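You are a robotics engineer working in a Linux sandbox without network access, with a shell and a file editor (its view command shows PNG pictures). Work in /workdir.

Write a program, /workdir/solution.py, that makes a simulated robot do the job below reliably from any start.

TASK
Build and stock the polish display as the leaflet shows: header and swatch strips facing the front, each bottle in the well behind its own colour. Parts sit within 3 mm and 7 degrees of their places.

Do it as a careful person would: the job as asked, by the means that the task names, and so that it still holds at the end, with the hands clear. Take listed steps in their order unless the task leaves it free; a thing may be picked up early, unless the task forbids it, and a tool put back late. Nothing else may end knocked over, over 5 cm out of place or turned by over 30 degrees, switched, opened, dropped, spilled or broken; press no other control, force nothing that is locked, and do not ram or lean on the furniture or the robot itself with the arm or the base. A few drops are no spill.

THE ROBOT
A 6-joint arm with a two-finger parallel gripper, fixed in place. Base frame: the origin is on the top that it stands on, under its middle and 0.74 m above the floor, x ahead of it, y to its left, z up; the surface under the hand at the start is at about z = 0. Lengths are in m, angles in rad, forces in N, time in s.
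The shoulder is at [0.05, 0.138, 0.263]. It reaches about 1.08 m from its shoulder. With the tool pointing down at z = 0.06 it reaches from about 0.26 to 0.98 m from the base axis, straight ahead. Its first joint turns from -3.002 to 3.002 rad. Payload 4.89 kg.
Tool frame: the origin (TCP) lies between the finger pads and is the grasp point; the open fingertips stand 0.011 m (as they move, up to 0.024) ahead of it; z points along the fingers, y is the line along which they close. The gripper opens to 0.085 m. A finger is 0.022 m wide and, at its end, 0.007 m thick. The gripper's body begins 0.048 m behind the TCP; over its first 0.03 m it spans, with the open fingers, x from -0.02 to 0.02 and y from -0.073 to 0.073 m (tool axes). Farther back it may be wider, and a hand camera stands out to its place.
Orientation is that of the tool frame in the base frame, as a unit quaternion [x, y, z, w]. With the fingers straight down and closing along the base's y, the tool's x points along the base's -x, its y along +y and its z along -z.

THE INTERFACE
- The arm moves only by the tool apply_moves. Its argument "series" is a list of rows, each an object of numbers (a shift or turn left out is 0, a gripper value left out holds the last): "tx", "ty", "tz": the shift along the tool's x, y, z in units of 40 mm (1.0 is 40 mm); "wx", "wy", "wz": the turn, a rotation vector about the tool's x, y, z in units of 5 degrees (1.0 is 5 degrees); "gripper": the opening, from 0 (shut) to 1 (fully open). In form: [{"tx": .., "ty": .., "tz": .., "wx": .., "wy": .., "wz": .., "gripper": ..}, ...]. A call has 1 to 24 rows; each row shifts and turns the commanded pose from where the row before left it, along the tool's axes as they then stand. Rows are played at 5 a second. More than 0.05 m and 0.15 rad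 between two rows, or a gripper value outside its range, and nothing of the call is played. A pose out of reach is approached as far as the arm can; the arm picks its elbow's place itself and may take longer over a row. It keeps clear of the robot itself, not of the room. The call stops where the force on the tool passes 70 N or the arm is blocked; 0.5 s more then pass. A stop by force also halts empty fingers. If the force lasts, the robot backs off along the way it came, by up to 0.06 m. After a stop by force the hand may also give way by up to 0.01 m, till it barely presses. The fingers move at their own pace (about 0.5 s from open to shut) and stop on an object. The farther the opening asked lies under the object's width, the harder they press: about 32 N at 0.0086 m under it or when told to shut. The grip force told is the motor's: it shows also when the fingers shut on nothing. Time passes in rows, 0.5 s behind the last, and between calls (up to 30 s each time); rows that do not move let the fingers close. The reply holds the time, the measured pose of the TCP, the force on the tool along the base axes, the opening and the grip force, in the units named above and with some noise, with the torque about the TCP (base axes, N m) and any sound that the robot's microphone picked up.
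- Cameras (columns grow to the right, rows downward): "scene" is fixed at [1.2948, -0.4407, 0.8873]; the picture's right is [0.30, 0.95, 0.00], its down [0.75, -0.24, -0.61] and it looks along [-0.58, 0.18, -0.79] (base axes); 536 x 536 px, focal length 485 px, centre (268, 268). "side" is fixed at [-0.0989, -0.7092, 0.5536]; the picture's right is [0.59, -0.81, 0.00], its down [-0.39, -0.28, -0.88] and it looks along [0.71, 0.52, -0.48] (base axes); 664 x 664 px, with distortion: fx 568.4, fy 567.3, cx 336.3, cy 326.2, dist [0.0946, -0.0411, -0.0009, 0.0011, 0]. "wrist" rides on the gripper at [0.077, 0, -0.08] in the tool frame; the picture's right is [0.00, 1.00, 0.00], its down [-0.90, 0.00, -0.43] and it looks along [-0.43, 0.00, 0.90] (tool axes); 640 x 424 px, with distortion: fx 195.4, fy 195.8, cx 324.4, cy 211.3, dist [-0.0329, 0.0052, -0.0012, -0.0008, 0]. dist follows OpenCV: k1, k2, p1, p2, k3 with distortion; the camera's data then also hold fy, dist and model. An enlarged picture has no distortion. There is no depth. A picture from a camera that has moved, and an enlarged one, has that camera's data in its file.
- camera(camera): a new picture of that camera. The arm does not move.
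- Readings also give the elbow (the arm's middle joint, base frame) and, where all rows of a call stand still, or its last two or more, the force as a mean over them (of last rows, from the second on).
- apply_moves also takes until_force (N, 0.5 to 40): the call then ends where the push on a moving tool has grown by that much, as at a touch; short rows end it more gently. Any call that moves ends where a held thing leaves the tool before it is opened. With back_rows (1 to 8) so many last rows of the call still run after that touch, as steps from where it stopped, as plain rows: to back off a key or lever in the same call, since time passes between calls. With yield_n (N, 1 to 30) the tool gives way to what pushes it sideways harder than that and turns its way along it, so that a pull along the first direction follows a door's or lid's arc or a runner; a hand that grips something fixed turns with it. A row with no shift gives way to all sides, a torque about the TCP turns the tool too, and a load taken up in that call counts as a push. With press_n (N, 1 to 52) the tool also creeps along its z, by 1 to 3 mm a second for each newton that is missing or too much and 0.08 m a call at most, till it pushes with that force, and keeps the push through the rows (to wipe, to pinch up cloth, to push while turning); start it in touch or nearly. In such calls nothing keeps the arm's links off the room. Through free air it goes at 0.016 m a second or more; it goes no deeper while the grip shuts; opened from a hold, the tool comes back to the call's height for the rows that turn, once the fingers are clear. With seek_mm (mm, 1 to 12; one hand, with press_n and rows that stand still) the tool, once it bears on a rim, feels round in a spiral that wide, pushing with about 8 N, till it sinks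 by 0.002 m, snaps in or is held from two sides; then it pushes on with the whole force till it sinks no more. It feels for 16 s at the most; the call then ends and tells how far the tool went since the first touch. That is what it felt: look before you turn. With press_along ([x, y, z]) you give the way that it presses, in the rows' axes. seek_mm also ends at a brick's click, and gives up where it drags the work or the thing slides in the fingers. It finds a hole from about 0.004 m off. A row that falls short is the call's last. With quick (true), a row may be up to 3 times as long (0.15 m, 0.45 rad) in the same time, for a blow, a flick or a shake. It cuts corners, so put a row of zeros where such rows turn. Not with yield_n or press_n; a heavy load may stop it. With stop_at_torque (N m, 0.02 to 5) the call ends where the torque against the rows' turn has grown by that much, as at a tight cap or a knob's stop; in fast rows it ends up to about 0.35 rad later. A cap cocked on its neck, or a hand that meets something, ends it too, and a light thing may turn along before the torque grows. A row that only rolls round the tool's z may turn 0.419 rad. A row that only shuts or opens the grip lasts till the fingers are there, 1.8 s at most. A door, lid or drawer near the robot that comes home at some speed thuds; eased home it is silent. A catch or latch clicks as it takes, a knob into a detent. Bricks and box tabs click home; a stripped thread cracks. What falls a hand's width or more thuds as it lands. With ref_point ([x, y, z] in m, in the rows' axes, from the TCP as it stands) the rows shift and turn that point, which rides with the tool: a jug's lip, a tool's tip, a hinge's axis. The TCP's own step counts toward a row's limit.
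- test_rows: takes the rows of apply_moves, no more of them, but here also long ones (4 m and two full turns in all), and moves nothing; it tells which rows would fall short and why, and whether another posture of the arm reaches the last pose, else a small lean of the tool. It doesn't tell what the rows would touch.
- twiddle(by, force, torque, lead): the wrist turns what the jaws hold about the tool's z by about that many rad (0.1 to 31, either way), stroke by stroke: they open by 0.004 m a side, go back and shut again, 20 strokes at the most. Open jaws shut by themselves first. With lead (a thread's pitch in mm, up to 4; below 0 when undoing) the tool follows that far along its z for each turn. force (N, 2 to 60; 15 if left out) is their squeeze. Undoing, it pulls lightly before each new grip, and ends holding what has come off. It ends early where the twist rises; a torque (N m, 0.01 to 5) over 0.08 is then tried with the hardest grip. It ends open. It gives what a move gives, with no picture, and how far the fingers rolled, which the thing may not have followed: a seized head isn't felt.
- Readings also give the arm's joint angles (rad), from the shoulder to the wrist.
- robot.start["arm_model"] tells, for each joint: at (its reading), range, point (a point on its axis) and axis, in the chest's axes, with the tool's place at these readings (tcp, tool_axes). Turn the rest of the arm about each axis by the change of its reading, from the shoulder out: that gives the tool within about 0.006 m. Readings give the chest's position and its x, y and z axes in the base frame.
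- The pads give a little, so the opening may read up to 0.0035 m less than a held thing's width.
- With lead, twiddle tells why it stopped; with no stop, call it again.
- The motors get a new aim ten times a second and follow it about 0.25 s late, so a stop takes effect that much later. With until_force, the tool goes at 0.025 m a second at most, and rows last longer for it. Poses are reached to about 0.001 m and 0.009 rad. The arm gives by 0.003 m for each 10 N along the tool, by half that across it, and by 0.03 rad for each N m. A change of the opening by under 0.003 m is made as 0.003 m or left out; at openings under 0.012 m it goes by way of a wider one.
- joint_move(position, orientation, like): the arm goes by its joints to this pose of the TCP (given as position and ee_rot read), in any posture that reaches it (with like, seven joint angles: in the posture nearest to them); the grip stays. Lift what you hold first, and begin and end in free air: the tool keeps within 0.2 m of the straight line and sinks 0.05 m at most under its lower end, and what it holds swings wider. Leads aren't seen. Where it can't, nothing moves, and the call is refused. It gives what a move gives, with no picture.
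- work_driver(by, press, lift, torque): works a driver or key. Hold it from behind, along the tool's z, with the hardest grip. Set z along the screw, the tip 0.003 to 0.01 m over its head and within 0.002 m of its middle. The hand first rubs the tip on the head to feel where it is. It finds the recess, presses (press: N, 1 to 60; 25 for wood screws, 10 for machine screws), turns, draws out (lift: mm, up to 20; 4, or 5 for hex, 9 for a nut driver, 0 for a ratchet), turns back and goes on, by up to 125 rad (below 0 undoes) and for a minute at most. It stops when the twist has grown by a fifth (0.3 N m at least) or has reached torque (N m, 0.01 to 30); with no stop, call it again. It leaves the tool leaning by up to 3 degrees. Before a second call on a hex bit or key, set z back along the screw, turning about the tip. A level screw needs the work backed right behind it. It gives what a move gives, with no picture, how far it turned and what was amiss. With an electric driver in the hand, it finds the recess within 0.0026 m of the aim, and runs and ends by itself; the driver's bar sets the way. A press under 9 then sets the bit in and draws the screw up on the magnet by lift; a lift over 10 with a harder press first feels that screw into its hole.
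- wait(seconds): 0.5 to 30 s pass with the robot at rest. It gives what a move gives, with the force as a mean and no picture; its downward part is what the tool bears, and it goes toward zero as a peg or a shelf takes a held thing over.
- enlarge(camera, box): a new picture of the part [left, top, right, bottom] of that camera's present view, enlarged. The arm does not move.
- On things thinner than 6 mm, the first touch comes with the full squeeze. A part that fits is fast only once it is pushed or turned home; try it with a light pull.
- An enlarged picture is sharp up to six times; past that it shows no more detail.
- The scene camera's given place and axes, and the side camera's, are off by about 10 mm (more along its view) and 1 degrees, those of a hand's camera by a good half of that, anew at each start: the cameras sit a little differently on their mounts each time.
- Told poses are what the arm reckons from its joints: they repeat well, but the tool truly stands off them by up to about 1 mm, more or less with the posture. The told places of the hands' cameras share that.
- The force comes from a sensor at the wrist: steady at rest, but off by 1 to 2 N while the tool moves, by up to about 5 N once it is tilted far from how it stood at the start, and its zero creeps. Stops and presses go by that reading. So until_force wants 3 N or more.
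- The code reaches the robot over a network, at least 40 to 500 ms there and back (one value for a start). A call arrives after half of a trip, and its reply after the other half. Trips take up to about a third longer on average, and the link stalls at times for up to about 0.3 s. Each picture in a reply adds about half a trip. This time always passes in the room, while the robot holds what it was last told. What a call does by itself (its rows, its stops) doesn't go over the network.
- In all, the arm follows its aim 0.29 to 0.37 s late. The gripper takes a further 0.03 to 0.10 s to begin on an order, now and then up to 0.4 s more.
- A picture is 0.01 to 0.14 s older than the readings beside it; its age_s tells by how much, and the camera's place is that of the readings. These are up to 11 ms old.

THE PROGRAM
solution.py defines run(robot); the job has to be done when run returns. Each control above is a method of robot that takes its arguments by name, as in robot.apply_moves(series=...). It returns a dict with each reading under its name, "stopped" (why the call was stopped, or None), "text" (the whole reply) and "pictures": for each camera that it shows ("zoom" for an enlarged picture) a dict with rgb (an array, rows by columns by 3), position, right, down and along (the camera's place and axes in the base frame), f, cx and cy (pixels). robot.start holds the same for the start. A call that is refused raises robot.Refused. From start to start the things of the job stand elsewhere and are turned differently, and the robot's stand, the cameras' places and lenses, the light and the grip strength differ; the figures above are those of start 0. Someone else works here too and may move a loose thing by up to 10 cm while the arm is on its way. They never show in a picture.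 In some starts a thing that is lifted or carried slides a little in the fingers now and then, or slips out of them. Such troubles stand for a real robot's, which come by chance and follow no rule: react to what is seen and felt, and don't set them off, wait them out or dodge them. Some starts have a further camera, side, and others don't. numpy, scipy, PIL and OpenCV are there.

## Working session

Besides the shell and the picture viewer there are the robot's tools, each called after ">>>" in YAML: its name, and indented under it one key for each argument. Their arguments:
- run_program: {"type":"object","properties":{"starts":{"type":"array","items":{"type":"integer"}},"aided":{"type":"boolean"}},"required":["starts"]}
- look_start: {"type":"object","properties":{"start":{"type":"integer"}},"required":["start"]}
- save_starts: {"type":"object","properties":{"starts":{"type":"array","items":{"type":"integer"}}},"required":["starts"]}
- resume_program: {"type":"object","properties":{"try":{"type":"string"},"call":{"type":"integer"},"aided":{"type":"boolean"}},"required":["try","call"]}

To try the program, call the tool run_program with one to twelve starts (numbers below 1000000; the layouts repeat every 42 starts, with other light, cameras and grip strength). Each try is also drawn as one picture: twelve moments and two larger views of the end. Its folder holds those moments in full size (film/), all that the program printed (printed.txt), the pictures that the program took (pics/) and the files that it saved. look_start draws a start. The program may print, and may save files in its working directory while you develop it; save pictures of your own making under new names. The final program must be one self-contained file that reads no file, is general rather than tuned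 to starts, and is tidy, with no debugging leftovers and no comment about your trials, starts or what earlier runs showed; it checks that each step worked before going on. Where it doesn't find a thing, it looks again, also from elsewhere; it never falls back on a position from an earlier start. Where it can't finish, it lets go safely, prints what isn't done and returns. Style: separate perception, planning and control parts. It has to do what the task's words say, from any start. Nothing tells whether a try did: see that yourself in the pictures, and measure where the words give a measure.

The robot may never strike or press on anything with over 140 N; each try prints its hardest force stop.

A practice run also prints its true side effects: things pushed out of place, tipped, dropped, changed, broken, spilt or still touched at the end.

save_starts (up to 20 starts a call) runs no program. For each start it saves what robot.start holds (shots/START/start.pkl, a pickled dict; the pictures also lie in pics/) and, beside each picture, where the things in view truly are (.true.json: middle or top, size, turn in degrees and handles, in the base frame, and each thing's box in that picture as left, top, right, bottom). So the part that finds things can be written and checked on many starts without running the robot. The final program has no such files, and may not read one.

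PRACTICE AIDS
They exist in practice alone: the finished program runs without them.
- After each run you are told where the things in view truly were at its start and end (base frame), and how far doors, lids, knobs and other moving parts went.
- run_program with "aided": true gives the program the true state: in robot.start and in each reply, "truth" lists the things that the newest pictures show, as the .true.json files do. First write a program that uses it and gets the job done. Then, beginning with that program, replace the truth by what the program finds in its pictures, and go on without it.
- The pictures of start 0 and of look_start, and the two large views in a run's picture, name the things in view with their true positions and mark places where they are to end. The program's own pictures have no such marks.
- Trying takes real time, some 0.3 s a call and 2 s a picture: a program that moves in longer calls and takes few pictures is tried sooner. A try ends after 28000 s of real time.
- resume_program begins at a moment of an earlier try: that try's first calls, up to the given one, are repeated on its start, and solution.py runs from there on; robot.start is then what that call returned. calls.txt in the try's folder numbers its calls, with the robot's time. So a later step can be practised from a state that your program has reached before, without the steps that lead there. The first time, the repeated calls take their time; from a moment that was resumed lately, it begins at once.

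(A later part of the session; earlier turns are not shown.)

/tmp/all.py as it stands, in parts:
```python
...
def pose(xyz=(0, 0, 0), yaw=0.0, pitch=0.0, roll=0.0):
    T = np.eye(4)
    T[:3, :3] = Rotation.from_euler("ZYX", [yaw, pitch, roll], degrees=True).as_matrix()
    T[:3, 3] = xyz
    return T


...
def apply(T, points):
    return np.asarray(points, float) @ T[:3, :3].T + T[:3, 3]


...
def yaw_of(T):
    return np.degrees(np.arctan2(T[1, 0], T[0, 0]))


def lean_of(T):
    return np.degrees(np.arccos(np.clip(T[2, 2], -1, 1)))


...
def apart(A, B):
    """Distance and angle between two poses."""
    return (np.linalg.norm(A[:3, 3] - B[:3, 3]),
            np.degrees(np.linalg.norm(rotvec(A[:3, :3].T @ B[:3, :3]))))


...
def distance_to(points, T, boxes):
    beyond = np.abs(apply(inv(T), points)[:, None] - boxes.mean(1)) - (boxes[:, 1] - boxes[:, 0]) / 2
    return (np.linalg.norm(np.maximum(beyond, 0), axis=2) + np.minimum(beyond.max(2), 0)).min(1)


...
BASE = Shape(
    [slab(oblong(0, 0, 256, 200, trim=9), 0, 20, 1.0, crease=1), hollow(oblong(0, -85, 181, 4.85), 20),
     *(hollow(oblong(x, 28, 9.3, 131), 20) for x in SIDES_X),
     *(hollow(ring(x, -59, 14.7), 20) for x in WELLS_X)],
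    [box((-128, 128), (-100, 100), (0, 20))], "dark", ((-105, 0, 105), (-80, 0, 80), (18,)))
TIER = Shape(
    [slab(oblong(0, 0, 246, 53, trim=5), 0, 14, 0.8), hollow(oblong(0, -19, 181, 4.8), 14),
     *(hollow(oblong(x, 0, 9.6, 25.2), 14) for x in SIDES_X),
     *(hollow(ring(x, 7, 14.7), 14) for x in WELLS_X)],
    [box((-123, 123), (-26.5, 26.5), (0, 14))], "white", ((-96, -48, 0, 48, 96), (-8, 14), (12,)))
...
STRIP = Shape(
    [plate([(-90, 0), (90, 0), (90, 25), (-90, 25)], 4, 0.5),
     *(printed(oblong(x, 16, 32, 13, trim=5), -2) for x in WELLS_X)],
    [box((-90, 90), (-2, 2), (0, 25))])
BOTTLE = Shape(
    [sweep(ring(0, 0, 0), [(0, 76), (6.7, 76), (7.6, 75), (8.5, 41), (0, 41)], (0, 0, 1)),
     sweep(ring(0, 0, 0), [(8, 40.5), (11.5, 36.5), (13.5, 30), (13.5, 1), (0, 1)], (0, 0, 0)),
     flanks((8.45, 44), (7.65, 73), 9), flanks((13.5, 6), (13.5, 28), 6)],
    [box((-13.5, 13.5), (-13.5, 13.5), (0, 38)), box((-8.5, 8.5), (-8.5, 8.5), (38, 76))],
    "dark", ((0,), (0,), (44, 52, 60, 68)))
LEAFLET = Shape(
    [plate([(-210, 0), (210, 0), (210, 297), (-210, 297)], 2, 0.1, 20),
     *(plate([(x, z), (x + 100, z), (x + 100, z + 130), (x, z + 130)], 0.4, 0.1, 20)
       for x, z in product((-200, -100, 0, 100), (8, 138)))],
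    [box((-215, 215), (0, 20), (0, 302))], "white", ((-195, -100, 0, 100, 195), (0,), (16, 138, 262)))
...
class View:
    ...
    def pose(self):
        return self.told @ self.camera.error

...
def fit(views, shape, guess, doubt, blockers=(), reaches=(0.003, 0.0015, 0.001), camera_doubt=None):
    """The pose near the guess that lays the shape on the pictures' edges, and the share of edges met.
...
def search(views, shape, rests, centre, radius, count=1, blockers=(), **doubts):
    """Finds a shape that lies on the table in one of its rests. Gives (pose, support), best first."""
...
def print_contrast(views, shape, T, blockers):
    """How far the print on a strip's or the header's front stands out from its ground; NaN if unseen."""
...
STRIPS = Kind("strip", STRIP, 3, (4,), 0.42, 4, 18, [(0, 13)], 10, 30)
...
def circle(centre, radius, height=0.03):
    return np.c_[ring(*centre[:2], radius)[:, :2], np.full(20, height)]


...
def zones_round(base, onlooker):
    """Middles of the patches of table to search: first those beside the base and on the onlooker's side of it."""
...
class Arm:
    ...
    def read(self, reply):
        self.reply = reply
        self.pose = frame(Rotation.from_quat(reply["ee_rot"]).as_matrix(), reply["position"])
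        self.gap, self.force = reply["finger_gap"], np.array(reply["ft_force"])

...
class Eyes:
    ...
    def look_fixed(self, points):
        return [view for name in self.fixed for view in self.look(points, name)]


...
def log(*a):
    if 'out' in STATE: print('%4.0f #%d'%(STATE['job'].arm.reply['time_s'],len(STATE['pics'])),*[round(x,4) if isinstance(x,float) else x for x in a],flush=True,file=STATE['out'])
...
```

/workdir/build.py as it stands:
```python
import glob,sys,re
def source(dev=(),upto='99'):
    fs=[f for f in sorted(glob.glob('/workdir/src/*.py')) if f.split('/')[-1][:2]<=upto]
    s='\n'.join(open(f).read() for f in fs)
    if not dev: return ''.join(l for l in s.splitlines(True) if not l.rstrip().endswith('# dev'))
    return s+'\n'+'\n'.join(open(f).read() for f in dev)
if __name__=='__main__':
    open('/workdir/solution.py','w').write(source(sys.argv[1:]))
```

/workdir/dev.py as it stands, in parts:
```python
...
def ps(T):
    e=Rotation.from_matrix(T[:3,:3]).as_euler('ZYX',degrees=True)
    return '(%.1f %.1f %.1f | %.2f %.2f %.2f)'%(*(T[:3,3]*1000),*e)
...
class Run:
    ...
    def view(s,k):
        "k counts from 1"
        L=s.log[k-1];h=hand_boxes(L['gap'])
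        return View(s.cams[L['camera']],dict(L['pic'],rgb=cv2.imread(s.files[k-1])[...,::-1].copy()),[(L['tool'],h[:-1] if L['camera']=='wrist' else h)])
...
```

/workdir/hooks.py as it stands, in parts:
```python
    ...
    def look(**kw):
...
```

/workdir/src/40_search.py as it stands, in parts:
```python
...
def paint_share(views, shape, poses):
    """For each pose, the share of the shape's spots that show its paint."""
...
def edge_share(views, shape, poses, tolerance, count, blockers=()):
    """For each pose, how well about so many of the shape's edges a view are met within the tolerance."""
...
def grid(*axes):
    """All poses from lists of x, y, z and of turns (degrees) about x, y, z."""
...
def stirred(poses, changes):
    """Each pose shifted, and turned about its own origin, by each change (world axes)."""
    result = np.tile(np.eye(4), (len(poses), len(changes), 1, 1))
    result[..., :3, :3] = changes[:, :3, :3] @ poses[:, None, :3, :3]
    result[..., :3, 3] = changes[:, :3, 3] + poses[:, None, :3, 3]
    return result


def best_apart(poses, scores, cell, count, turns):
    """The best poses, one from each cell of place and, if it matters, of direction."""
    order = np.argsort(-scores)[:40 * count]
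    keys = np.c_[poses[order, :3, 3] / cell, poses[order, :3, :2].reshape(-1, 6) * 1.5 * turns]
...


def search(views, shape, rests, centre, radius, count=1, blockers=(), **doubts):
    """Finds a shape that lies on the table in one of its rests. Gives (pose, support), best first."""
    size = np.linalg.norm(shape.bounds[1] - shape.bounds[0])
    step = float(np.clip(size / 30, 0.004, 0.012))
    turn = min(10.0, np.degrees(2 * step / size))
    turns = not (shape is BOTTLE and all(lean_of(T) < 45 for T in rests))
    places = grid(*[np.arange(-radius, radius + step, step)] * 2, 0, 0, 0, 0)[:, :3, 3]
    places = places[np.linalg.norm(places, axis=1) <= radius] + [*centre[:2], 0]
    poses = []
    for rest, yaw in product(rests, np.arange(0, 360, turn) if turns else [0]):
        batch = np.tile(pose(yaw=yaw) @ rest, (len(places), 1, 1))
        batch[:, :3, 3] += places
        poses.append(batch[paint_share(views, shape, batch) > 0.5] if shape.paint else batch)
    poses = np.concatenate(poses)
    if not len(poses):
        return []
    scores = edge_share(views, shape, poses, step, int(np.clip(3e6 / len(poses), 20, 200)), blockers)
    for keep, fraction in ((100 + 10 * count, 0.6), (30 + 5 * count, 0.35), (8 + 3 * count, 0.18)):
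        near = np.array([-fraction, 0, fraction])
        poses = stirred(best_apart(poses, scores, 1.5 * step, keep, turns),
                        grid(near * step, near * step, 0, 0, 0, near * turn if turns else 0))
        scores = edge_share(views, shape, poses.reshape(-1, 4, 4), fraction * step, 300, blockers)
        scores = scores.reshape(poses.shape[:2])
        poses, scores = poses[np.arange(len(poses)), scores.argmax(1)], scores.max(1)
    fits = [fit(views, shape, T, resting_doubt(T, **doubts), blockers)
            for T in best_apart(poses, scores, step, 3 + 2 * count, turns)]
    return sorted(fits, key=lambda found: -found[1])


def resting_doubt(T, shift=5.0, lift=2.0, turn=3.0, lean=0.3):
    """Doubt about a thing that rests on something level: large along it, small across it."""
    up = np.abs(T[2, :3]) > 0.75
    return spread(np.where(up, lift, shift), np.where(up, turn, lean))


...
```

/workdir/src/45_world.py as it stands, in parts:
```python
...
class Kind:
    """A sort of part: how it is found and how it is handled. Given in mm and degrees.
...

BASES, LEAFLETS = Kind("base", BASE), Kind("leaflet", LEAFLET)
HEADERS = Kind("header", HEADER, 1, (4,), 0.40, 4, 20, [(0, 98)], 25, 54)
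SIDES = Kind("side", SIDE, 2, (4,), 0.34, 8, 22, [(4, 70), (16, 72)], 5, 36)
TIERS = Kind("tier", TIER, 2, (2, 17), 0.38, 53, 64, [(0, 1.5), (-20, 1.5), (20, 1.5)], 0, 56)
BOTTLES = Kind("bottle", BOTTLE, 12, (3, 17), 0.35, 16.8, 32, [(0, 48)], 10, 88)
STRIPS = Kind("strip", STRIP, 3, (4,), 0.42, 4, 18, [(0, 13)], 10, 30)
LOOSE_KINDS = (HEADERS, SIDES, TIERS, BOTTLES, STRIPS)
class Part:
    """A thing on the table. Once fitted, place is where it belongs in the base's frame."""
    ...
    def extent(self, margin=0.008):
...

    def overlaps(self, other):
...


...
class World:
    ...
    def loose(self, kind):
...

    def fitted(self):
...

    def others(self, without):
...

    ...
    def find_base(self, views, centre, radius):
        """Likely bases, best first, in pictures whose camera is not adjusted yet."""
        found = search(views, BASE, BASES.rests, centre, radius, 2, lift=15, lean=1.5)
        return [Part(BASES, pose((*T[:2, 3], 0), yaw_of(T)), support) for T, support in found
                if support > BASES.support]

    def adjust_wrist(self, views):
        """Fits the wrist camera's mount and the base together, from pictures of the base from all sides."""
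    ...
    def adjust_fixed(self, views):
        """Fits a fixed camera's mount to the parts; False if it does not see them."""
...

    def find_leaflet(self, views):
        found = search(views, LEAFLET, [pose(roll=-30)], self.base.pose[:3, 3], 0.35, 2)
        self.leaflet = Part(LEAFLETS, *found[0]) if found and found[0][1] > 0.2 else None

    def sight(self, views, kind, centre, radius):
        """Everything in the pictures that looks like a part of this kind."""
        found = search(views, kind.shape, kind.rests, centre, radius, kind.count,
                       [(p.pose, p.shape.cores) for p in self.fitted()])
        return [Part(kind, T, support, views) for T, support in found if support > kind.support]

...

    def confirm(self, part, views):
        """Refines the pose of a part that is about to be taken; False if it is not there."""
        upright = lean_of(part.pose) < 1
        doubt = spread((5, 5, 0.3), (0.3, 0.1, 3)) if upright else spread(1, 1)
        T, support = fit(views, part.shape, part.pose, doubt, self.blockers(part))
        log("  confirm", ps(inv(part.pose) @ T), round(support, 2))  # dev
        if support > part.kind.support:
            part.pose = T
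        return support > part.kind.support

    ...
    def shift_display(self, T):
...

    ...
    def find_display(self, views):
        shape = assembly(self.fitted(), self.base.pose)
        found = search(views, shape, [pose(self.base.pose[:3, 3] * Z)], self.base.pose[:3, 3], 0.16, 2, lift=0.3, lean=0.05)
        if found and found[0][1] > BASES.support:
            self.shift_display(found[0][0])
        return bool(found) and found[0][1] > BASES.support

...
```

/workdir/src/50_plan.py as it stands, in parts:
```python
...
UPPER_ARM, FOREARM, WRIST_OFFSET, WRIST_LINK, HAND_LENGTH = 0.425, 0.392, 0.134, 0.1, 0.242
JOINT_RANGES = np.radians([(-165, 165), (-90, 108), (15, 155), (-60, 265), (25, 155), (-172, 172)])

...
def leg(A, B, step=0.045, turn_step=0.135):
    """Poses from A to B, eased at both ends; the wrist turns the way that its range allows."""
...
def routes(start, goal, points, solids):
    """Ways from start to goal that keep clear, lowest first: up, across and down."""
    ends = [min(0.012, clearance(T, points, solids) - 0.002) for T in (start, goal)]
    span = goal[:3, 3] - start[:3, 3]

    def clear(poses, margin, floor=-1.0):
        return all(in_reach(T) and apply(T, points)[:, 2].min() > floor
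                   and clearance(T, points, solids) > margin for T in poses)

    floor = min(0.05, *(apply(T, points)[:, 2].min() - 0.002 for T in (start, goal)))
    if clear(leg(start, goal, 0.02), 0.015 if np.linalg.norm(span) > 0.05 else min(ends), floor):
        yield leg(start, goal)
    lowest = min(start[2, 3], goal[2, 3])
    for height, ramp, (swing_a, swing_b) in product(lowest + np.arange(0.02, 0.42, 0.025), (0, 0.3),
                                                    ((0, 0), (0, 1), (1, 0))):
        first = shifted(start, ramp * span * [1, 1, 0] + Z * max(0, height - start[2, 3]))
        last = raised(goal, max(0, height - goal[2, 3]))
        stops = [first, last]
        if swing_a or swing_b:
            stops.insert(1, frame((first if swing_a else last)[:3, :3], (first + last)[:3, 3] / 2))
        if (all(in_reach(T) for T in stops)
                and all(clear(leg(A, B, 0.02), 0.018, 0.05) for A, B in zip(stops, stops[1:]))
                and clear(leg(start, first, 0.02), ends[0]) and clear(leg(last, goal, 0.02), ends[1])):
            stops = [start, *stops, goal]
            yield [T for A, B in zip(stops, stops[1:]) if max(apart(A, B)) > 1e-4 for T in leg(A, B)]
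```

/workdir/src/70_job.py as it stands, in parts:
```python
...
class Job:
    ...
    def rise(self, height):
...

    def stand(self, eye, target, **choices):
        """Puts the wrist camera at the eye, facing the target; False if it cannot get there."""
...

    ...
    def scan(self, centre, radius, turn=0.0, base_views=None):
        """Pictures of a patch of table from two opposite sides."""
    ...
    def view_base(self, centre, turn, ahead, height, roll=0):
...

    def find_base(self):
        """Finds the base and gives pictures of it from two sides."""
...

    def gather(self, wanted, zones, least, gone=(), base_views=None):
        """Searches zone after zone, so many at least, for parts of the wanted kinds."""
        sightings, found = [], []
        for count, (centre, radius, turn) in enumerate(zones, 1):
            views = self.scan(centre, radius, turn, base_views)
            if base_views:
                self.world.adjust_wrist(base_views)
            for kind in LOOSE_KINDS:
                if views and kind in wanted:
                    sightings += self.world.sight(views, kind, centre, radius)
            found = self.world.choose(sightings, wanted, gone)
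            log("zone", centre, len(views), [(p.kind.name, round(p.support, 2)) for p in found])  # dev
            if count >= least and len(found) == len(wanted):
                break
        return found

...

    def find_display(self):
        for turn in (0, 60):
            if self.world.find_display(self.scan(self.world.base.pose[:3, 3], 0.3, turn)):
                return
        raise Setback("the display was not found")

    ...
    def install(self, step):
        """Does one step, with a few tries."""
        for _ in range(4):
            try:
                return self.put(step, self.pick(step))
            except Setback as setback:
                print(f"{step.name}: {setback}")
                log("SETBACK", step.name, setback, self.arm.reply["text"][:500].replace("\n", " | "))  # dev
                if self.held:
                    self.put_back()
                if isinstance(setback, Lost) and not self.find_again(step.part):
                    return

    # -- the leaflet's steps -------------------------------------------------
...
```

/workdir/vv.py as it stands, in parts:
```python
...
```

View /tmp/m.png

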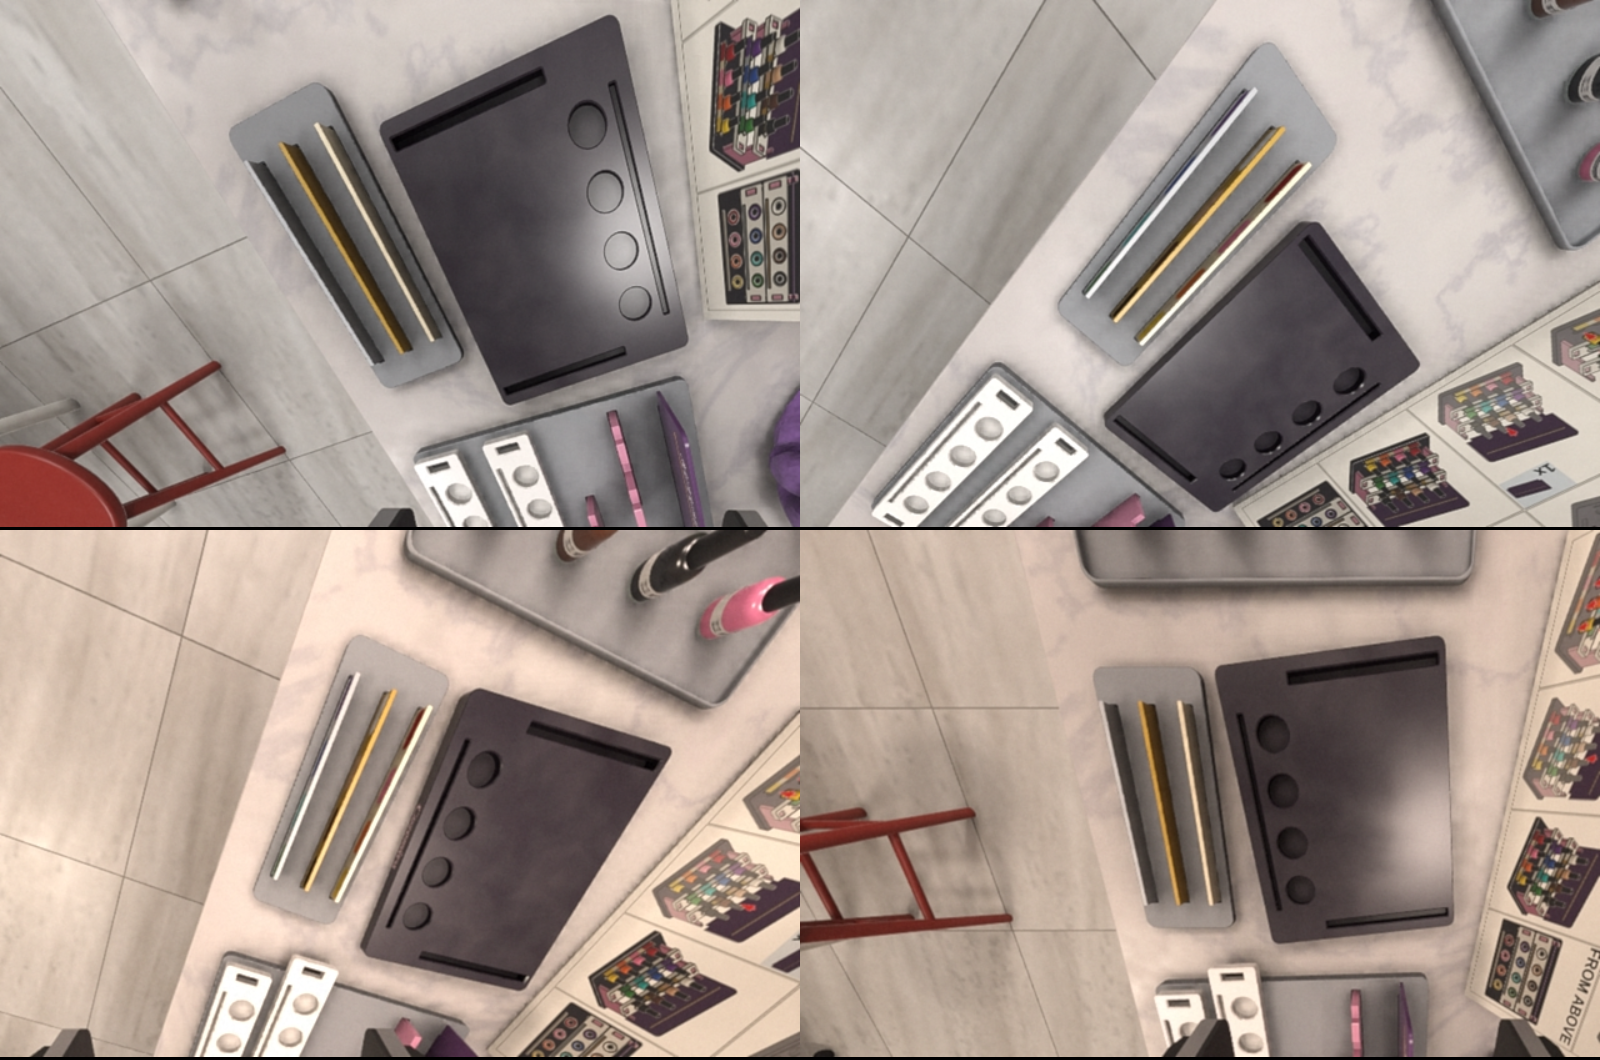

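```bash
cd /workdir && grep -n "part strip" -A0 runs/016_start13/log.txt; tail -n +33 runs/016_start13/log.txt | cut -c1-170; cat > /tmp/a2.py <<'E'
exec(open('/workdir/dev.py').read())
for name in ('016_start33','016_start13'):
    R=Run(name)
    V=[R.view(6),R.view(8)]
    base=R.all['base'];c=zones_round(base,R.cams['scene'].told[:3,3])[0]
    t=time.time()
    for T,s in search(V,STRIP,STRIPS.rests,c,0.26,3,[(base,BASE.cores)]): print(ps(T),round(s,2))
    print(time.time()-t,[(t['name'],t['centre']) for t in R.log[5]['truth'] if 'strip' in t['name']])
E
python /tmp/a2.py
```

```text
33:  90 #28   part strip (640.3 -393.7 4.2 | -0.1 0.0 -0.3) 0.69 [-0.95 -1.13 -1.76]
34:  90 #28   part strip (640.2 -359.5 4.1 | -0.0 -0.0 -0.0) 0.7 [-0.73 -0.79 -0.94] cream [-0.17  0.51  0.4 ] yaw 0.0 tilt 0
35:  90 #28   part strip (961.3 -381.6 11.5 | 1.6 0.4 1.0) 0.36 [-0.73 -0.72 -0.71]
  90 #28   part strip (640.3 -393.7 4.2 | -0.1 0.0 -0.3) 0.69 [-0.95 -1.13 -1.76]
  90 #28   part strip (640.2 -359.5 4.1 | -0.0 -0.0 -0.0) 0.7 [-0.73 -0.79 -0.94] cream [-0.17  0.51  0.4 ] yaw 0.0 tilt 0
  90 #28   part strip (961.3 -381.6 11.5 | 1.6 0.4 1.0) 0.36 [-0.73 -0.72 -0.71]
  90 #28 pick left side (900.6 -208.0 4.1 | 2.3 -0.1 0.8) grasp (1.8 0.0 95.6 | 0.0 -5.0 180.0) 0.0
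 100 #29   confirm (0.2 -0.3 0.0 | -0.5 -0.0 -0.5) 0.61
 118 #31   display (0.3 -0.2 0.1 | -0.1 -0.0 -0.0) 0.4
 118 #33   in hand (-0.2 0.0 -0.1 | 0.1 0.0 -0.1) 0.62
 118 #33     truth stepped [ 0.22 -0.23 -0.68] yaw -0.3 tilt 0
 126 #33   down (-0.4 -0.3 -0.8 | 0.0 0.2 0.1) [-1.5  2.6  8.4] [-0.13, 0.05, -0.03] 
 130 #35   display (-0.3 0.1 0.0 | 0.1 -0.0 -0.0) 0.44
 130 #37   seated (-0.3 -0.2 -0.5 | 0.0 -0.1 -0.1) 0.63 [-0.46  0.64  0.14]
 130 #37     truth stepped [-0.2   0.59 -0.27] yaw -0.4 tilt 0
 130 #37 pick right side (1002.3 -259.1 3.9 | 1.8 -0.1 0.0) grasp (-6.5 0.0 97.1 | 0.0 -25.0 180.0) 0.0
 137 #38   confirm (-0.4 0.4 0.0 | -0.0 0.0 -0.0) 0.62
 154 #40   display (-0.1 0.5 -0.0 | 0.1 -0.0 0.0) 0.52
 154 #42   in hand (-0.1 -0.1 0.3 | -0.1 -0.1 -0.2) 0.61
 154 #42     truth stepped [ 0.    0.55 -0.53] yaw -0.1 tilt 0
 162 #42   down (-0.3 -0.2 -0.2 | -0.0 -0.2 0.1) [-1.6  0.   9.3] [0.35, 0.04, 0.16] 
 167 #44   display (-0.3 -0.2 -0.0 | -0.0 -0.0 0.0) 0.5
 167 #46   seated (0.2 -0.3 -0.3 | 0.1 -0.2 -0.3) 0.59 [0.02 0.28 0.39]
 167 #46     truth stepped [ 0.25 -0.36 -0.33] yaw 0.5 tilt 0
 167 #46 SETBACK middle tier there is no way to take it time_s: 167.0 | position: [0.7473, -0.1817, 0.1543] | ee_rot: [0.65, 0.729, 0.142, -0.162] | ft_force: [-1.0, -0.3
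 167 #46 SETBACK middle tier there is no way to take it time_s: 167.0 | position: [0.7473, -0.1817, 0.1543] | ee_rot: [0.65, 0.729, 0.142, -0.162] | ft_force: [-1.0, -0.3
 167 #46 SETBACK middle tier there is no way to take it time_s: 167.0 | position: [0.7473, -0.1817, 0.1543] | ee_rot: [0.65, 0.729, 0.142, -0.162] | ft_force: [-1.0, -0.3
 167 #46 SETBACK middle tier there is no way to take it time_s: 167.0 | position: [0.7473, -0.1817, 0.1543] | ee_rot: [0.65, 0.729, 0.142, -0.162] | ft_force: [-1.0, -0.3
 167 #46 STOPPED the middle tier is not in its place
 174 #46 END ['middle tier', 'top tier', 'bottom strip', 'middle strip', 'top strip', 'bottle 1 of the bottom row', 'bottle 2 of the bottom row', 'bottle 3 of the bottom 
(640.2 -408.7 3.4 | 1.48 0.01 -0.02) 0.7
(641.4 -442.9 3.7 | 1.39 0.04 -0.19) 0.69
(640.1 -408.8 3.4 | -178.49 -0.02 0.02) 0.65
(641.4 -443.0 3.8 | -178.58 -0.06 0.19) 0.64
(940.4 -412.7 4.0 | 177.68 0.03 0.01) 0.45
(935.4 -412.5 4.2 | 177.68 -0.00 0.02) 0.44
(944.2 -410.6 5.1 | 0.04 -0.05 0.01) 0.34
(939.0 -442.5 5.0 | -2.05 0.04 -0.06) 0.33
(940.6 -498.0 4.7 | 179.95 0.03 -0.02) 0.28
1.5497550964355469 [('cream swatch strip', [0.64, -0.408, 0.017]), ('silver swatch strip', [0.642, -0.476, 0.017])]
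(640.7 -393.6 4.5 | -0.12 0.06 -0.19) 0.67
(640.6 -393.6 4.5 | -0.12 0.06 -0.19) 0.67
(640.5 -393.7 4.6 | 179.94 -0.03 0.19) 0.63
(639.9 -359.4 4.2 | 0.02 0.02 -0.03) 0.63
(639.7 -359.6 4.2 | -179.94 -0.00 0.04) 0.6
(639.6 -359.6 4.2 | -179.95 -0.01 0.04) 0.6
(649.6 -359.5 4.1 | 0.00 0.00 -0.03) 0.54
(640.2 -427.6 4.4 | -0.10 0.02 -0.25) 0.54
(640.3 -427.8 4.4 | 179.95 -0.00 0.31) 0.5
1.7421092987060547 [('cream swatch strip', [0.64, -0.359, 0.017]), ('silver swatch strip', [0.64, -0.427, 0.017])]
```

```bash
cd /workdir && awk '$0 ~ /10[0-9]\.|11[0-2]\./' runs/016_start33/calls.txt | cut -c1-260 | head -20; grep SETBACK runs/016_start33/log.txt | head -1; wc -l runs/016_start33/calls.txt; ls /tmp/*.py | head -50
```

```text
72 100.0 s enlarge
73 101.4 s apply_moves
74 104.1 s apply_moves
75 105.2 s wait
76 106.2 s apply_moves
77 107.9 s apply_moves
78 109.0 s apply_moves
79 110.5 s apply_moves
80 110.6 s test_rows
81 112.7 s apply_moves
 110 #29 SETBACK left side it is not in the fingers time_s: 110.5 | position: [0.9302, -0.2684, 0.1811] | ee_rot: [0.999, -0.019, 0.05, 0.0] | ft_force: [-0.5, -0.4, -0.3] | ft_torque: [0.06, -0.09, -0.02] | finger_gap: 0.022 | grasp_force: 0.1 | joint angles: [-0.459, 1.14, 0.0, 0.503, 1.735, 1.529, 2.724] | elbow: [0.4091, -0.1648, 0.441] | joints allow a turn about the tool's z of: [0.349, -5.76] | chest position: [-0.0002, 0.0001, 0.263] | chest axes: [[1.0, 0.0, 0.0], [0.0, 1.0, 0.0], [0.0, 0.0, 1.0]]
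262 runs/016_start33/calls.txt
/tmp/a1.py
/tmp/a2.py
/tmp/all.py
/tmp/ik.py
/tmp/probe.py
/tmp/t1.py
/tmp/t2.py
/tmp/t3.py
/tmp/t4.py
/tmp/t5.py
/tmp/t6.py
/tmp/t7.py
/tmp/t8.py
/tmp/t9.py
```

```bash
cd /workdir && python - <<'E'
import re
p='src/40_search.py';s=open(p).read()
a=s.index('def search(');b=s.index('def resting_doubt')
s=s[:a]+'''def search(views, shape, rests, centre, radius, least, count=1, blockers=(), **doubts):
    """Finds about so many things of a shape that lie in one of its rests, with more than the least support.

    Gives (pose, support) for each, best first.
    """
    size, middle = np.linalg.norm(shape.bounds[1] - shape.bounds[0]), np.r_[shape.bounds.mean(0), 1]
    step = float(np.clip(size / 30, 0.004, 0.012))
    turn = min(10.0, np.degrees(2 * step / size))
    turns = not (shape is BOTTLE and all(lean_of(T) < 45 for T in rests))
    places = grid(*[np.arange(-radius, radius + step, step)] * 2, 0, 0, 0, 0)[:, :3, 3]
    places = places[np.linalg.norm(places, axis=1) <= radius] + [*centre[:2], 0]
    poses = []
    for rest, yaw in product(rests, np.arange(0, 360, turn) if turns else [0]):
        batch = np.tile(pose(yaw=yaw) @ rest, (len(places), 1, 1))
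        batch[:, :3, 3] += places
        poses.append(batch[paint_share(views, shape, batch) > 0.5] if shape.paint else batch)
    poses, found = np.concatenate(poses), []
    if not len(poses):
        return found
    scores = edge_share(views, shape, poses, step, int(np.clip(3e6 / len(poses), 20, 200)), blockers)

    def refined(poses, scores):
        for keep, fraction in ((120 + 10 * count, 0.6), (35 + 5 * count, 0.35), (11 + 3 * count, 0.18)):
            near = np.array([-fraction, 0, fraction])
            poses = stirred(best_apart(poses, scores, 1.5 * step, keep, turns),
                            grid(near * step, near * step, 0, 0, 0, near * turn if turns else 0))
            scores = edge_share(views, shape, poses.reshape(-1, 4, 4), fraction * step, 300, blockers)
            scores = scores.reshape(poses.shape[:2])
            poses, scores = poses[np.arange(len(poses)), scores.argmax(1)], scores.max(1)
        return [fit(views, shape, T, resting_doubt(T, **doubts), blockers)
                for T in best_apart(poses, scores, step, 5 + 2 * count, turns)]

    def outside(T, others):
        return distance_to((others @ middle)[:, :3], T, shape.bounds[None]) > 1.5 * step

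    for _ in range(3):
        before = len(found)
        for T, support in sorted(refined(poses, scores), key=lambda result: -result[1]):
            if support > least and all(outside(other, T[None]) for other, _ in found):
                found.append((T, support))
                free = outside(T, poses)
                poses, scores = poses[free], scores[free]
        if len(found) == before or count == 1 or not len(poses):
            break
    return sorted(found, key=lambda result: -result[1])


'''+s[b:]
open(p,'w').write(s)

p='src/45_world.py';s=open(p).read()
s=s.replace('''        """Likely bases, best first, in pictures whose camera is not adjusted yet."""
        found = search(views, BASE, BASES.rests, centre, radius, 2, lift=15, lean=1.5)
        return [Part(BASES, pose((*T[:2, 3], 0), yaw_of(T)), support) for T, support in found
                if support > BASES.support]''','''        """Likely bases, best first, in pictures whose camera is not adjusted yet."""
        found = search(views, BASE, BASES.rests, centre, radius, BASES.support, lift=15, lean=1.5)
        return [Part(BASES, pose((*T[:2, 3], 0), yaw_of(T)), support) for T, support in found]''')
s=s.replace('''self.base.pose[:3, 3], 0.35, 2)
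        self.leaflet = Part(LEAFLETS, *found[0]) if found and found[0][1] > 0.2 else None''','''self.base.pose[:3, 3], 0.35, LEAFLETS.support)
        self.leaflet = Part(LEAFLETS, *found[0]) if found else None''')
s=s.replace('Kind("leaflet", LEAFLET)','Kind("leaflet", LEAFLET, support=0.2)')
s=s.replace('''centre, radius, kind.count,
                       [(p.pose, p.shape.cores) for p in self.fitted()])
        return [Part(kind, T, support, views) for T, support in found if support > kind.support]''','''centre, radius, kind.support, kind.count,
                       [(p.pose, p.shape.cores) for p in self.fitted()])
        return [Part(kind, T, support, views) for T, support in found]''')
s=s.replace('''        found = search(views, shape, [pose(self.base.pose[:3, 3] * Z)], self.base.pose[:3, 3], 0.16, 2, lift=0.3, lean=0.05)
        if found and found[0][1] > BASES.support:
            self.shift_display(found[0][0])
        return bool(found) and found[0][1] > BASES.support''','''        centre = self.base.pose[:3, 3]
        found = search(views, shape, [pose(centre * Z)], centre, 0.16, BASES.support, lift=0.3, lean=0.05)
        if found:
            self.shift_display(found[0][0])
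        return bool(found)''')
open(p,'w').write(s)
E
cat > /tmp/a2.py <<'E'
exec(open('/workdir/dev.py').read())
for name in ('016_start33','016_start13'):
    R=Run(name)
    base=R.all['base']
    for z,ks in enumerate(((6,8),(10,12),(14,16))):
      V=[R.view(k) for k in ks]
      c=zones_round(base,R.cams['scene'].told[:3,3])[z]
      for kind in LOOSE_KINDS:
        t=time.time()
        F=search(V,kind.shape,kind.rests,c,0.26,0.25,kind.count,[(base,BASE.cores)])
        def true(T): return any(n==kind.name and apart(T,P)[0]<0.006 for n,P,_ in R.all['surveyed'])
        print(name,z,kind.name,'%.1fs'%(time.time()-t),' '.join('%.2f%s'%(s,'' if true(T) else '?') for T,s in F))
E
python /tmp/a2.py
```

```text
016_start33 0 header 0.3s 
016_start33 0 side 1.0s 0.56
016_start33 0 tier 2.2s 0.35? 0.35?
016_start33 0 bottle 0.5s 0.30? 0.27?
016_start33 0 strip 2.6s 0.70 0.69 0.55? 0.45? 0.38? 0.34? 0.33? 0.33? 0.31? 0.28?
016_start33 1 header 0.9s 0.62
016_start33 1 side 1.2s 0.53 0.53
016_start33 1 tier 1.9s 0.52 0.49
016_start33 1 bottle 0.8s 0.28? 0.25?
016_start33 1 strip 2.2s 0.61? 0.49? 0.45? 0.38? 0.37? 0.35? 0.31?
016_start33 2 header 0.3s 
016_start33 2 side 0.5s 
016_start33 2 tier 2.1s 
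016_start33 2 bottle 0.7s 0.64 0.63 0.62 0.62 0.62 0.61 0.58 0.58 0.56 0.55 0.55 0.54 0.31?
016_start33 2 strip 2.2s 0.50? 0.41? 0.33? 0.32? 0.29?
016_start13 0 header 0.5s 0.28?
016_start13 0 side 0.7s 0.32?
016_start13 0 tier 1.8s 0.28?
016_start13 0 bottle 0.7s 0.61? 0.27?
016_start13 0 strip 2.4s 0.67 0.63 0.58? 0.54? 0.42? 0.31? 0.29? 0.29? 0.25?
016_start13 1 header 0.3s 
016_start13 1 side 0.5s 
016_start13 1 tier 1.9s 
016_start13 1 bottle 0.7s 0.61 0.61 0.61 0.60 0.57 0.57 0.57 0.55 0.55 0.53 0.49 0.47 0.31? 0.28? 0.26? 0.25?
016_start13 1 strip 2.0s 0.28? 0.26? 0.26?
016_start13 2 header 0.8s 0.57
016_start13 2 side 1.1s 0.52 0.49
016_start13 2 tier 1.9s 0.52 0.52
016_start13 2 bottle 0.6s 0.29? 0.27?
016_start13 2 strip 2.2s 0.65? 0.55 0.45? 0.42? 0.34?
```

```bash
cd /workdir && python - <<'E'
p='src/45_world.py';s=open(p).read()
a=s.index('    def sight(self');b=s.index('    def confirm(')
s=s[:a]+'''    def sight(self, views, kinds, centre, radius):
        """Everything in the pictures that looks like a part of one of these kinds."""
        blockers = [(p.pose, p.shape.cores) for p in self.fitted()]
        return [Part(kind, T, support, views) for kind in LOOSE_KINDS if views and kind in kinds
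                for T, support in search(views, kind.shape, kind.rests, centre, radius, kind.support,
                                         kind.count, blockers)]

    def choose(self, sightings, wanted, gone=()):
        """The clearest sightings that run into nothing else, as many of each kind as wanted."""
        chosen = []
        for part in sorted(sightings, key=lambda p: (LOOSE_KINDS.index(p.kind), -p.support)):
            if (part.support > part.kind.support and sum(p.kind is part.kind for p in chosen) < wanted.count(part.kind)
                    and not any(part.overlaps(p) for p in (*self.others(gone), *chosen))):
                chosen.append(part)
        return chosen

    def study(self, part, more_views=()):
        """Settles a sighted part's pose, the way that it faces, and its colour; False if it does not hold up."""
        views = [*part.views, *more_views]
        blockers = self.blockers(part, *(p for p in self.loose(part.kind) if part.overlaps(p)))
        plain = False
        if part.kind in (STRIPS, HEADERS):
            ways = [part.pose, part.pose @ pose(yaw=180)]
            contrasts = np.nan_to_num([print_contrast(views, part.shape, T, blockers) for T in ways], nan=0.25)
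            part.pose, plain = ways[contrasts.argmax()], contrasts.max() < 0.2
        part.pose, part.support = fit(views, part.shape, part.pose, resting_doubt(part.pose), blockers)
        if part.kind in (STRIPS, BOTTLES):
            read = strip_colour if part.kind is STRIPS else lacquer_colour
            part.colour = read(views, part.pose, blockers)
        if plain or (part.colour is not None and np.isnan(part.colour).any()):
            part.support = 0.0
        if part.kind in (STRIPS, HEADERS): log("  study", part.kind.name, ps(part.pose), contrasts, part.support, part.colour)  # dev
        return part.support > part.kind.support

    def sort_out(self, sightings, wanted, more_views):
        """Studies all sightings of the survey, and takes the best of them for the loose parts."""
        for part in sightings:
            self.study(part, more_views)
        self.parts = [self.base]
        self.parts += self.choose(sightings, wanted)

'''+s[b:]
s=s.replace('''TIERS = Kind("tier", TIER, 2, (2, 17), 0.38, 53, 64, [(0, 1.5), (-20, 1.5), (20, 1.5)], 0, 56)''','''TIERS = Kind("tier", TIER, 2, (2, 17), 0.38, 53, 61, [(0, 1.5), (-20, 1.5), (20, 1.5), (0, 6)], 0, 56)''')
s=s.replace('(4,), 0.42, 4, 18','(4,), 0.45, 4, 18')
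open(p,'w').write(s)

p='src/70_job.py';s=open(p).read()
a=s.index('    def gather(self');b=s.index('    def find_display(self')
s=s[:a]+'''    def examine(self, part):
        """Studies a sighting, if need be with closer looks from its two faces; False if it does not hold up."""
        views = self.eyes.look_fixed(part.extent(0.03))
        for side in (-1, 1):
            if self.world.study(part, views):
                return True
            if self.stand(apply(part.pose, (0, side * 0.13, 0.26)), part.pose[:3, 3]):
                views += self.eyes.look(part.extent(0.02))
        return self.world.study(part, views)

    def gather(self, wanted, zones, gone=()):
        """Searches zone after zone for parts of the wanted kinds, and gives them as they are found."""
        wanted = list(wanted)
        for centre, radius, turn in zones:
            if not wanted:
                return
            sightings = self.world.sight(self.scan(centre, radius, turn), wanted, centre, radius)
            log("zone", centre, [(p.kind.name, round(p.support, 2)) for p in sightings])  # dev
            for part in self.world.choose(sightings, wanted * 2, gone):
                if part.kind in wanted and self.examine(part):
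                    wanted.remove(part.kind)
                    yield part

    def survey(self):
        """Finds all the parts and the leaflet, and adjusts the cameras to them."""
        world, eyes, wanted = self.world, self.eyes, [step.kind for step in self.steps]
        self.rise(max(0.0, 0.34 - self.arm.aim[2, 3]))
        base_views, sightings = self.find_base(), []
        leaflet_views = eyes.look(circle(world.base.pose[:3, 3], 0.36, 0.1))
        centres = zones_round(world.base.pose, eyes.cameras["scene"].told[:3, 3])
        for centre in centres[:3]:
            views = self.scan(centre, 0.26, 0, base_views)
            world.adjust_wrist(base_views)
            sightings += world.sight(views, wanted, centre, 0.26)
        world.parts += world.choose(sightings, wanted)
        groups = [[p.extent(0.04) for p in world.parts if p.kind in kinds]
                  for kinds in ((BASES, STRIPS), (BOTTLES,), (SIDES, TIERS, HEADERS))]
        fixed_views = {name: [view for group in groups if group for view in eyes.look(np.vstack(group), name)]
                       for name in eyes.fixed}
        eyes.fixed = [name for name in eyes.fixed if world.adjust_fixed(fixed_views[name])]
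        world.find_leaflet(leaflet_views + eyes.look_fixed(circle(world.base.pose[:3, 3], 0.36, 0.1)))
        for turn, ahead, height, roll in ((180, -0.08, 0.25, 0), (90, 0.07, 0.26, 18), (0, -0.08, 0.24, 0)):
            if self.view_base(world.base.pose[:3, 3], turn, ahead, height, roll):
                base_views += eyes.look(world.base.extent())
        world.adjust_wrist(base_views)
        for part in world.parts[1:]:
            world.study(part)
        eyes.fixed = [name for name in eyes.fixed if world.adjust_fixed(fixed_views[name])]
        world.sort_out(sightings, wanted, [view for name in eyes.fixed for view in fixed_views[name]])
        for part in world.parts[1:]:
            wanted.remove(part.kind)
        for part in self.gather(wanted, [(centre, 0.26, turn) for turn in (60, 0) for centre in centres]):
            world.parts.append(part)

    def find_again(self, part):
        """Looks for a part that has gone, round its last place and then farther off."""
        world, last = self.world, part.pose[:3, 3]
        zones = [(last, 0.17, 0), (last, 0.24, 60), *((c, 0.26, 0) for c in zones_round(world.base.pose, last)[:6])]
        for found in self.gather([part.kind], zones, [part]):
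            part.pose = found.pose
            return True
        return False

'''+s[b:]
s=s.replace('''                if isinstance(setback, Lost) and not self.find_again(step.part):
                    return
''','''                if isinstance(setback, Lost) and not self.find_again(step.part):
                    return
''')
open(p,'w').write(s)
p='src/50_plan.py';s=open(p).read()
s=s.replace("all(clear(leg(A, B, 0.02), 0.018, 0.05)","all(clear(leg(A, B, 0.02), 0.018, OVER_BOTTLES)")
s=s.replace("floor = min(0.05, *(","floor = min(OVER_BOTTLES, *(")
s=s.replace('''JOINT_RANGES =''','''OVER_BOTTLES = 0.1
JOINT_RANGES =''')
open(p,'w').write(s)
E
python build.py hooks.py; cat /tmp/t9.py | head -50
```

```text
exec(open('/workdir/dev.py').read())
from crop import truth
import collections
def world_of(i):
    tr=truth(i);P=lambda t:pose((*t['centre'][:2],t['foot_top_z'][0]),t['yaw'])
    get=lambda w:[P(t) for t in tr if w in t['name'].split()]
    w=World();w.base=Part(BASES,get('base')[0]);w.base.place=np.eye(4)
    c,s=get('cream')[0],get('silver')[0]
    B={n:get(n)[0] for n in 'red pink orange yellow purple blue teal green'.split()}
    u=(B['green']-B['teal'])[:3,3];v=(B['teal']-B['yellow'])[:3,3]
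    B.update(white=shifted(B['yellow'],-v),nude=shifted(B['red'],u),brown=shifted(B['blue'],u),black=shifted(B['green'],u))
    r=lambda T:np.hypot(*T[:2,3])
    order=[Part(SIDES,T) for T in sorted(get('side'),key=r)]+[Part(TIERS,T) for T in sorted(get('tier'),key=r)]+[Part(STRIPS,T) for T in(c,s,frame(c[:3,:3],(c+s)[:3,3]/2))]+[Part(BOTTLES,B[n]) for n in 'red pink orange yellow purple blue teal green white nude brown black'.split()]+[Part(HEADERS,get('header')[0])]
    w.parts=[w.base]+order
    W=w.base.pose if abs(wrap(yaw_of(w.base.pose)-yaw_of(c)))<90 else w.base.pose@pose(yaw=180)
    w.leaflet=Part(LEAFLETS,W@pose((0,0.13,0),roll=-30))
    return w,order
if __name__=='__main__':
  for i in [int(a) for a in sys.argv[1:]]:
    if not os.path.exists(f'shots/{i}'):continue
    try:w,order=world_of(i)
    except Exception as e: print(i,'no truth');continue
    steps=leaflet_steps();out=[];t=time.time()
    for st,p in zip(steps,order):
        st.part=p;seat=st.seat(w.base.pose)
        g=next(grasps(p,seat,w.solids(p)),None)
        if g is None: out.append('NONE')
        else:
            s0,G,turn=g;hand=skin(hand_boxes(p.kind.opening))
            tilt=np.degrees(np.arctan2(G[0,2],-G[2,2]))*np.sign(G[0,0]*1.)
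            c=min(clearance(s0@G,hand,w.solids(p)),clearance(seat@turn@G,hand,w.solids(p)))
            pts=np.vstack([skin(hand_boxes(p.kind.width),0.012),apply(inv(G),skin(p.shape.boxes,0.012))])
            ok=next(routes(raised(s0@G,0.03),raised(seat@turn@G,p.kind.hover),pts,w.solids(p)),None)
            out.append('%d%s%s'%(round(tilt),'' if c>0.006 else '[%.0f]'%(c*1000),'' if ok else 'NOROUTE'))
        p.pose=seat;p.place=st.place
    print(i,' '.join(out),'%.0fs'%(time.time()-t),flush=True)
```

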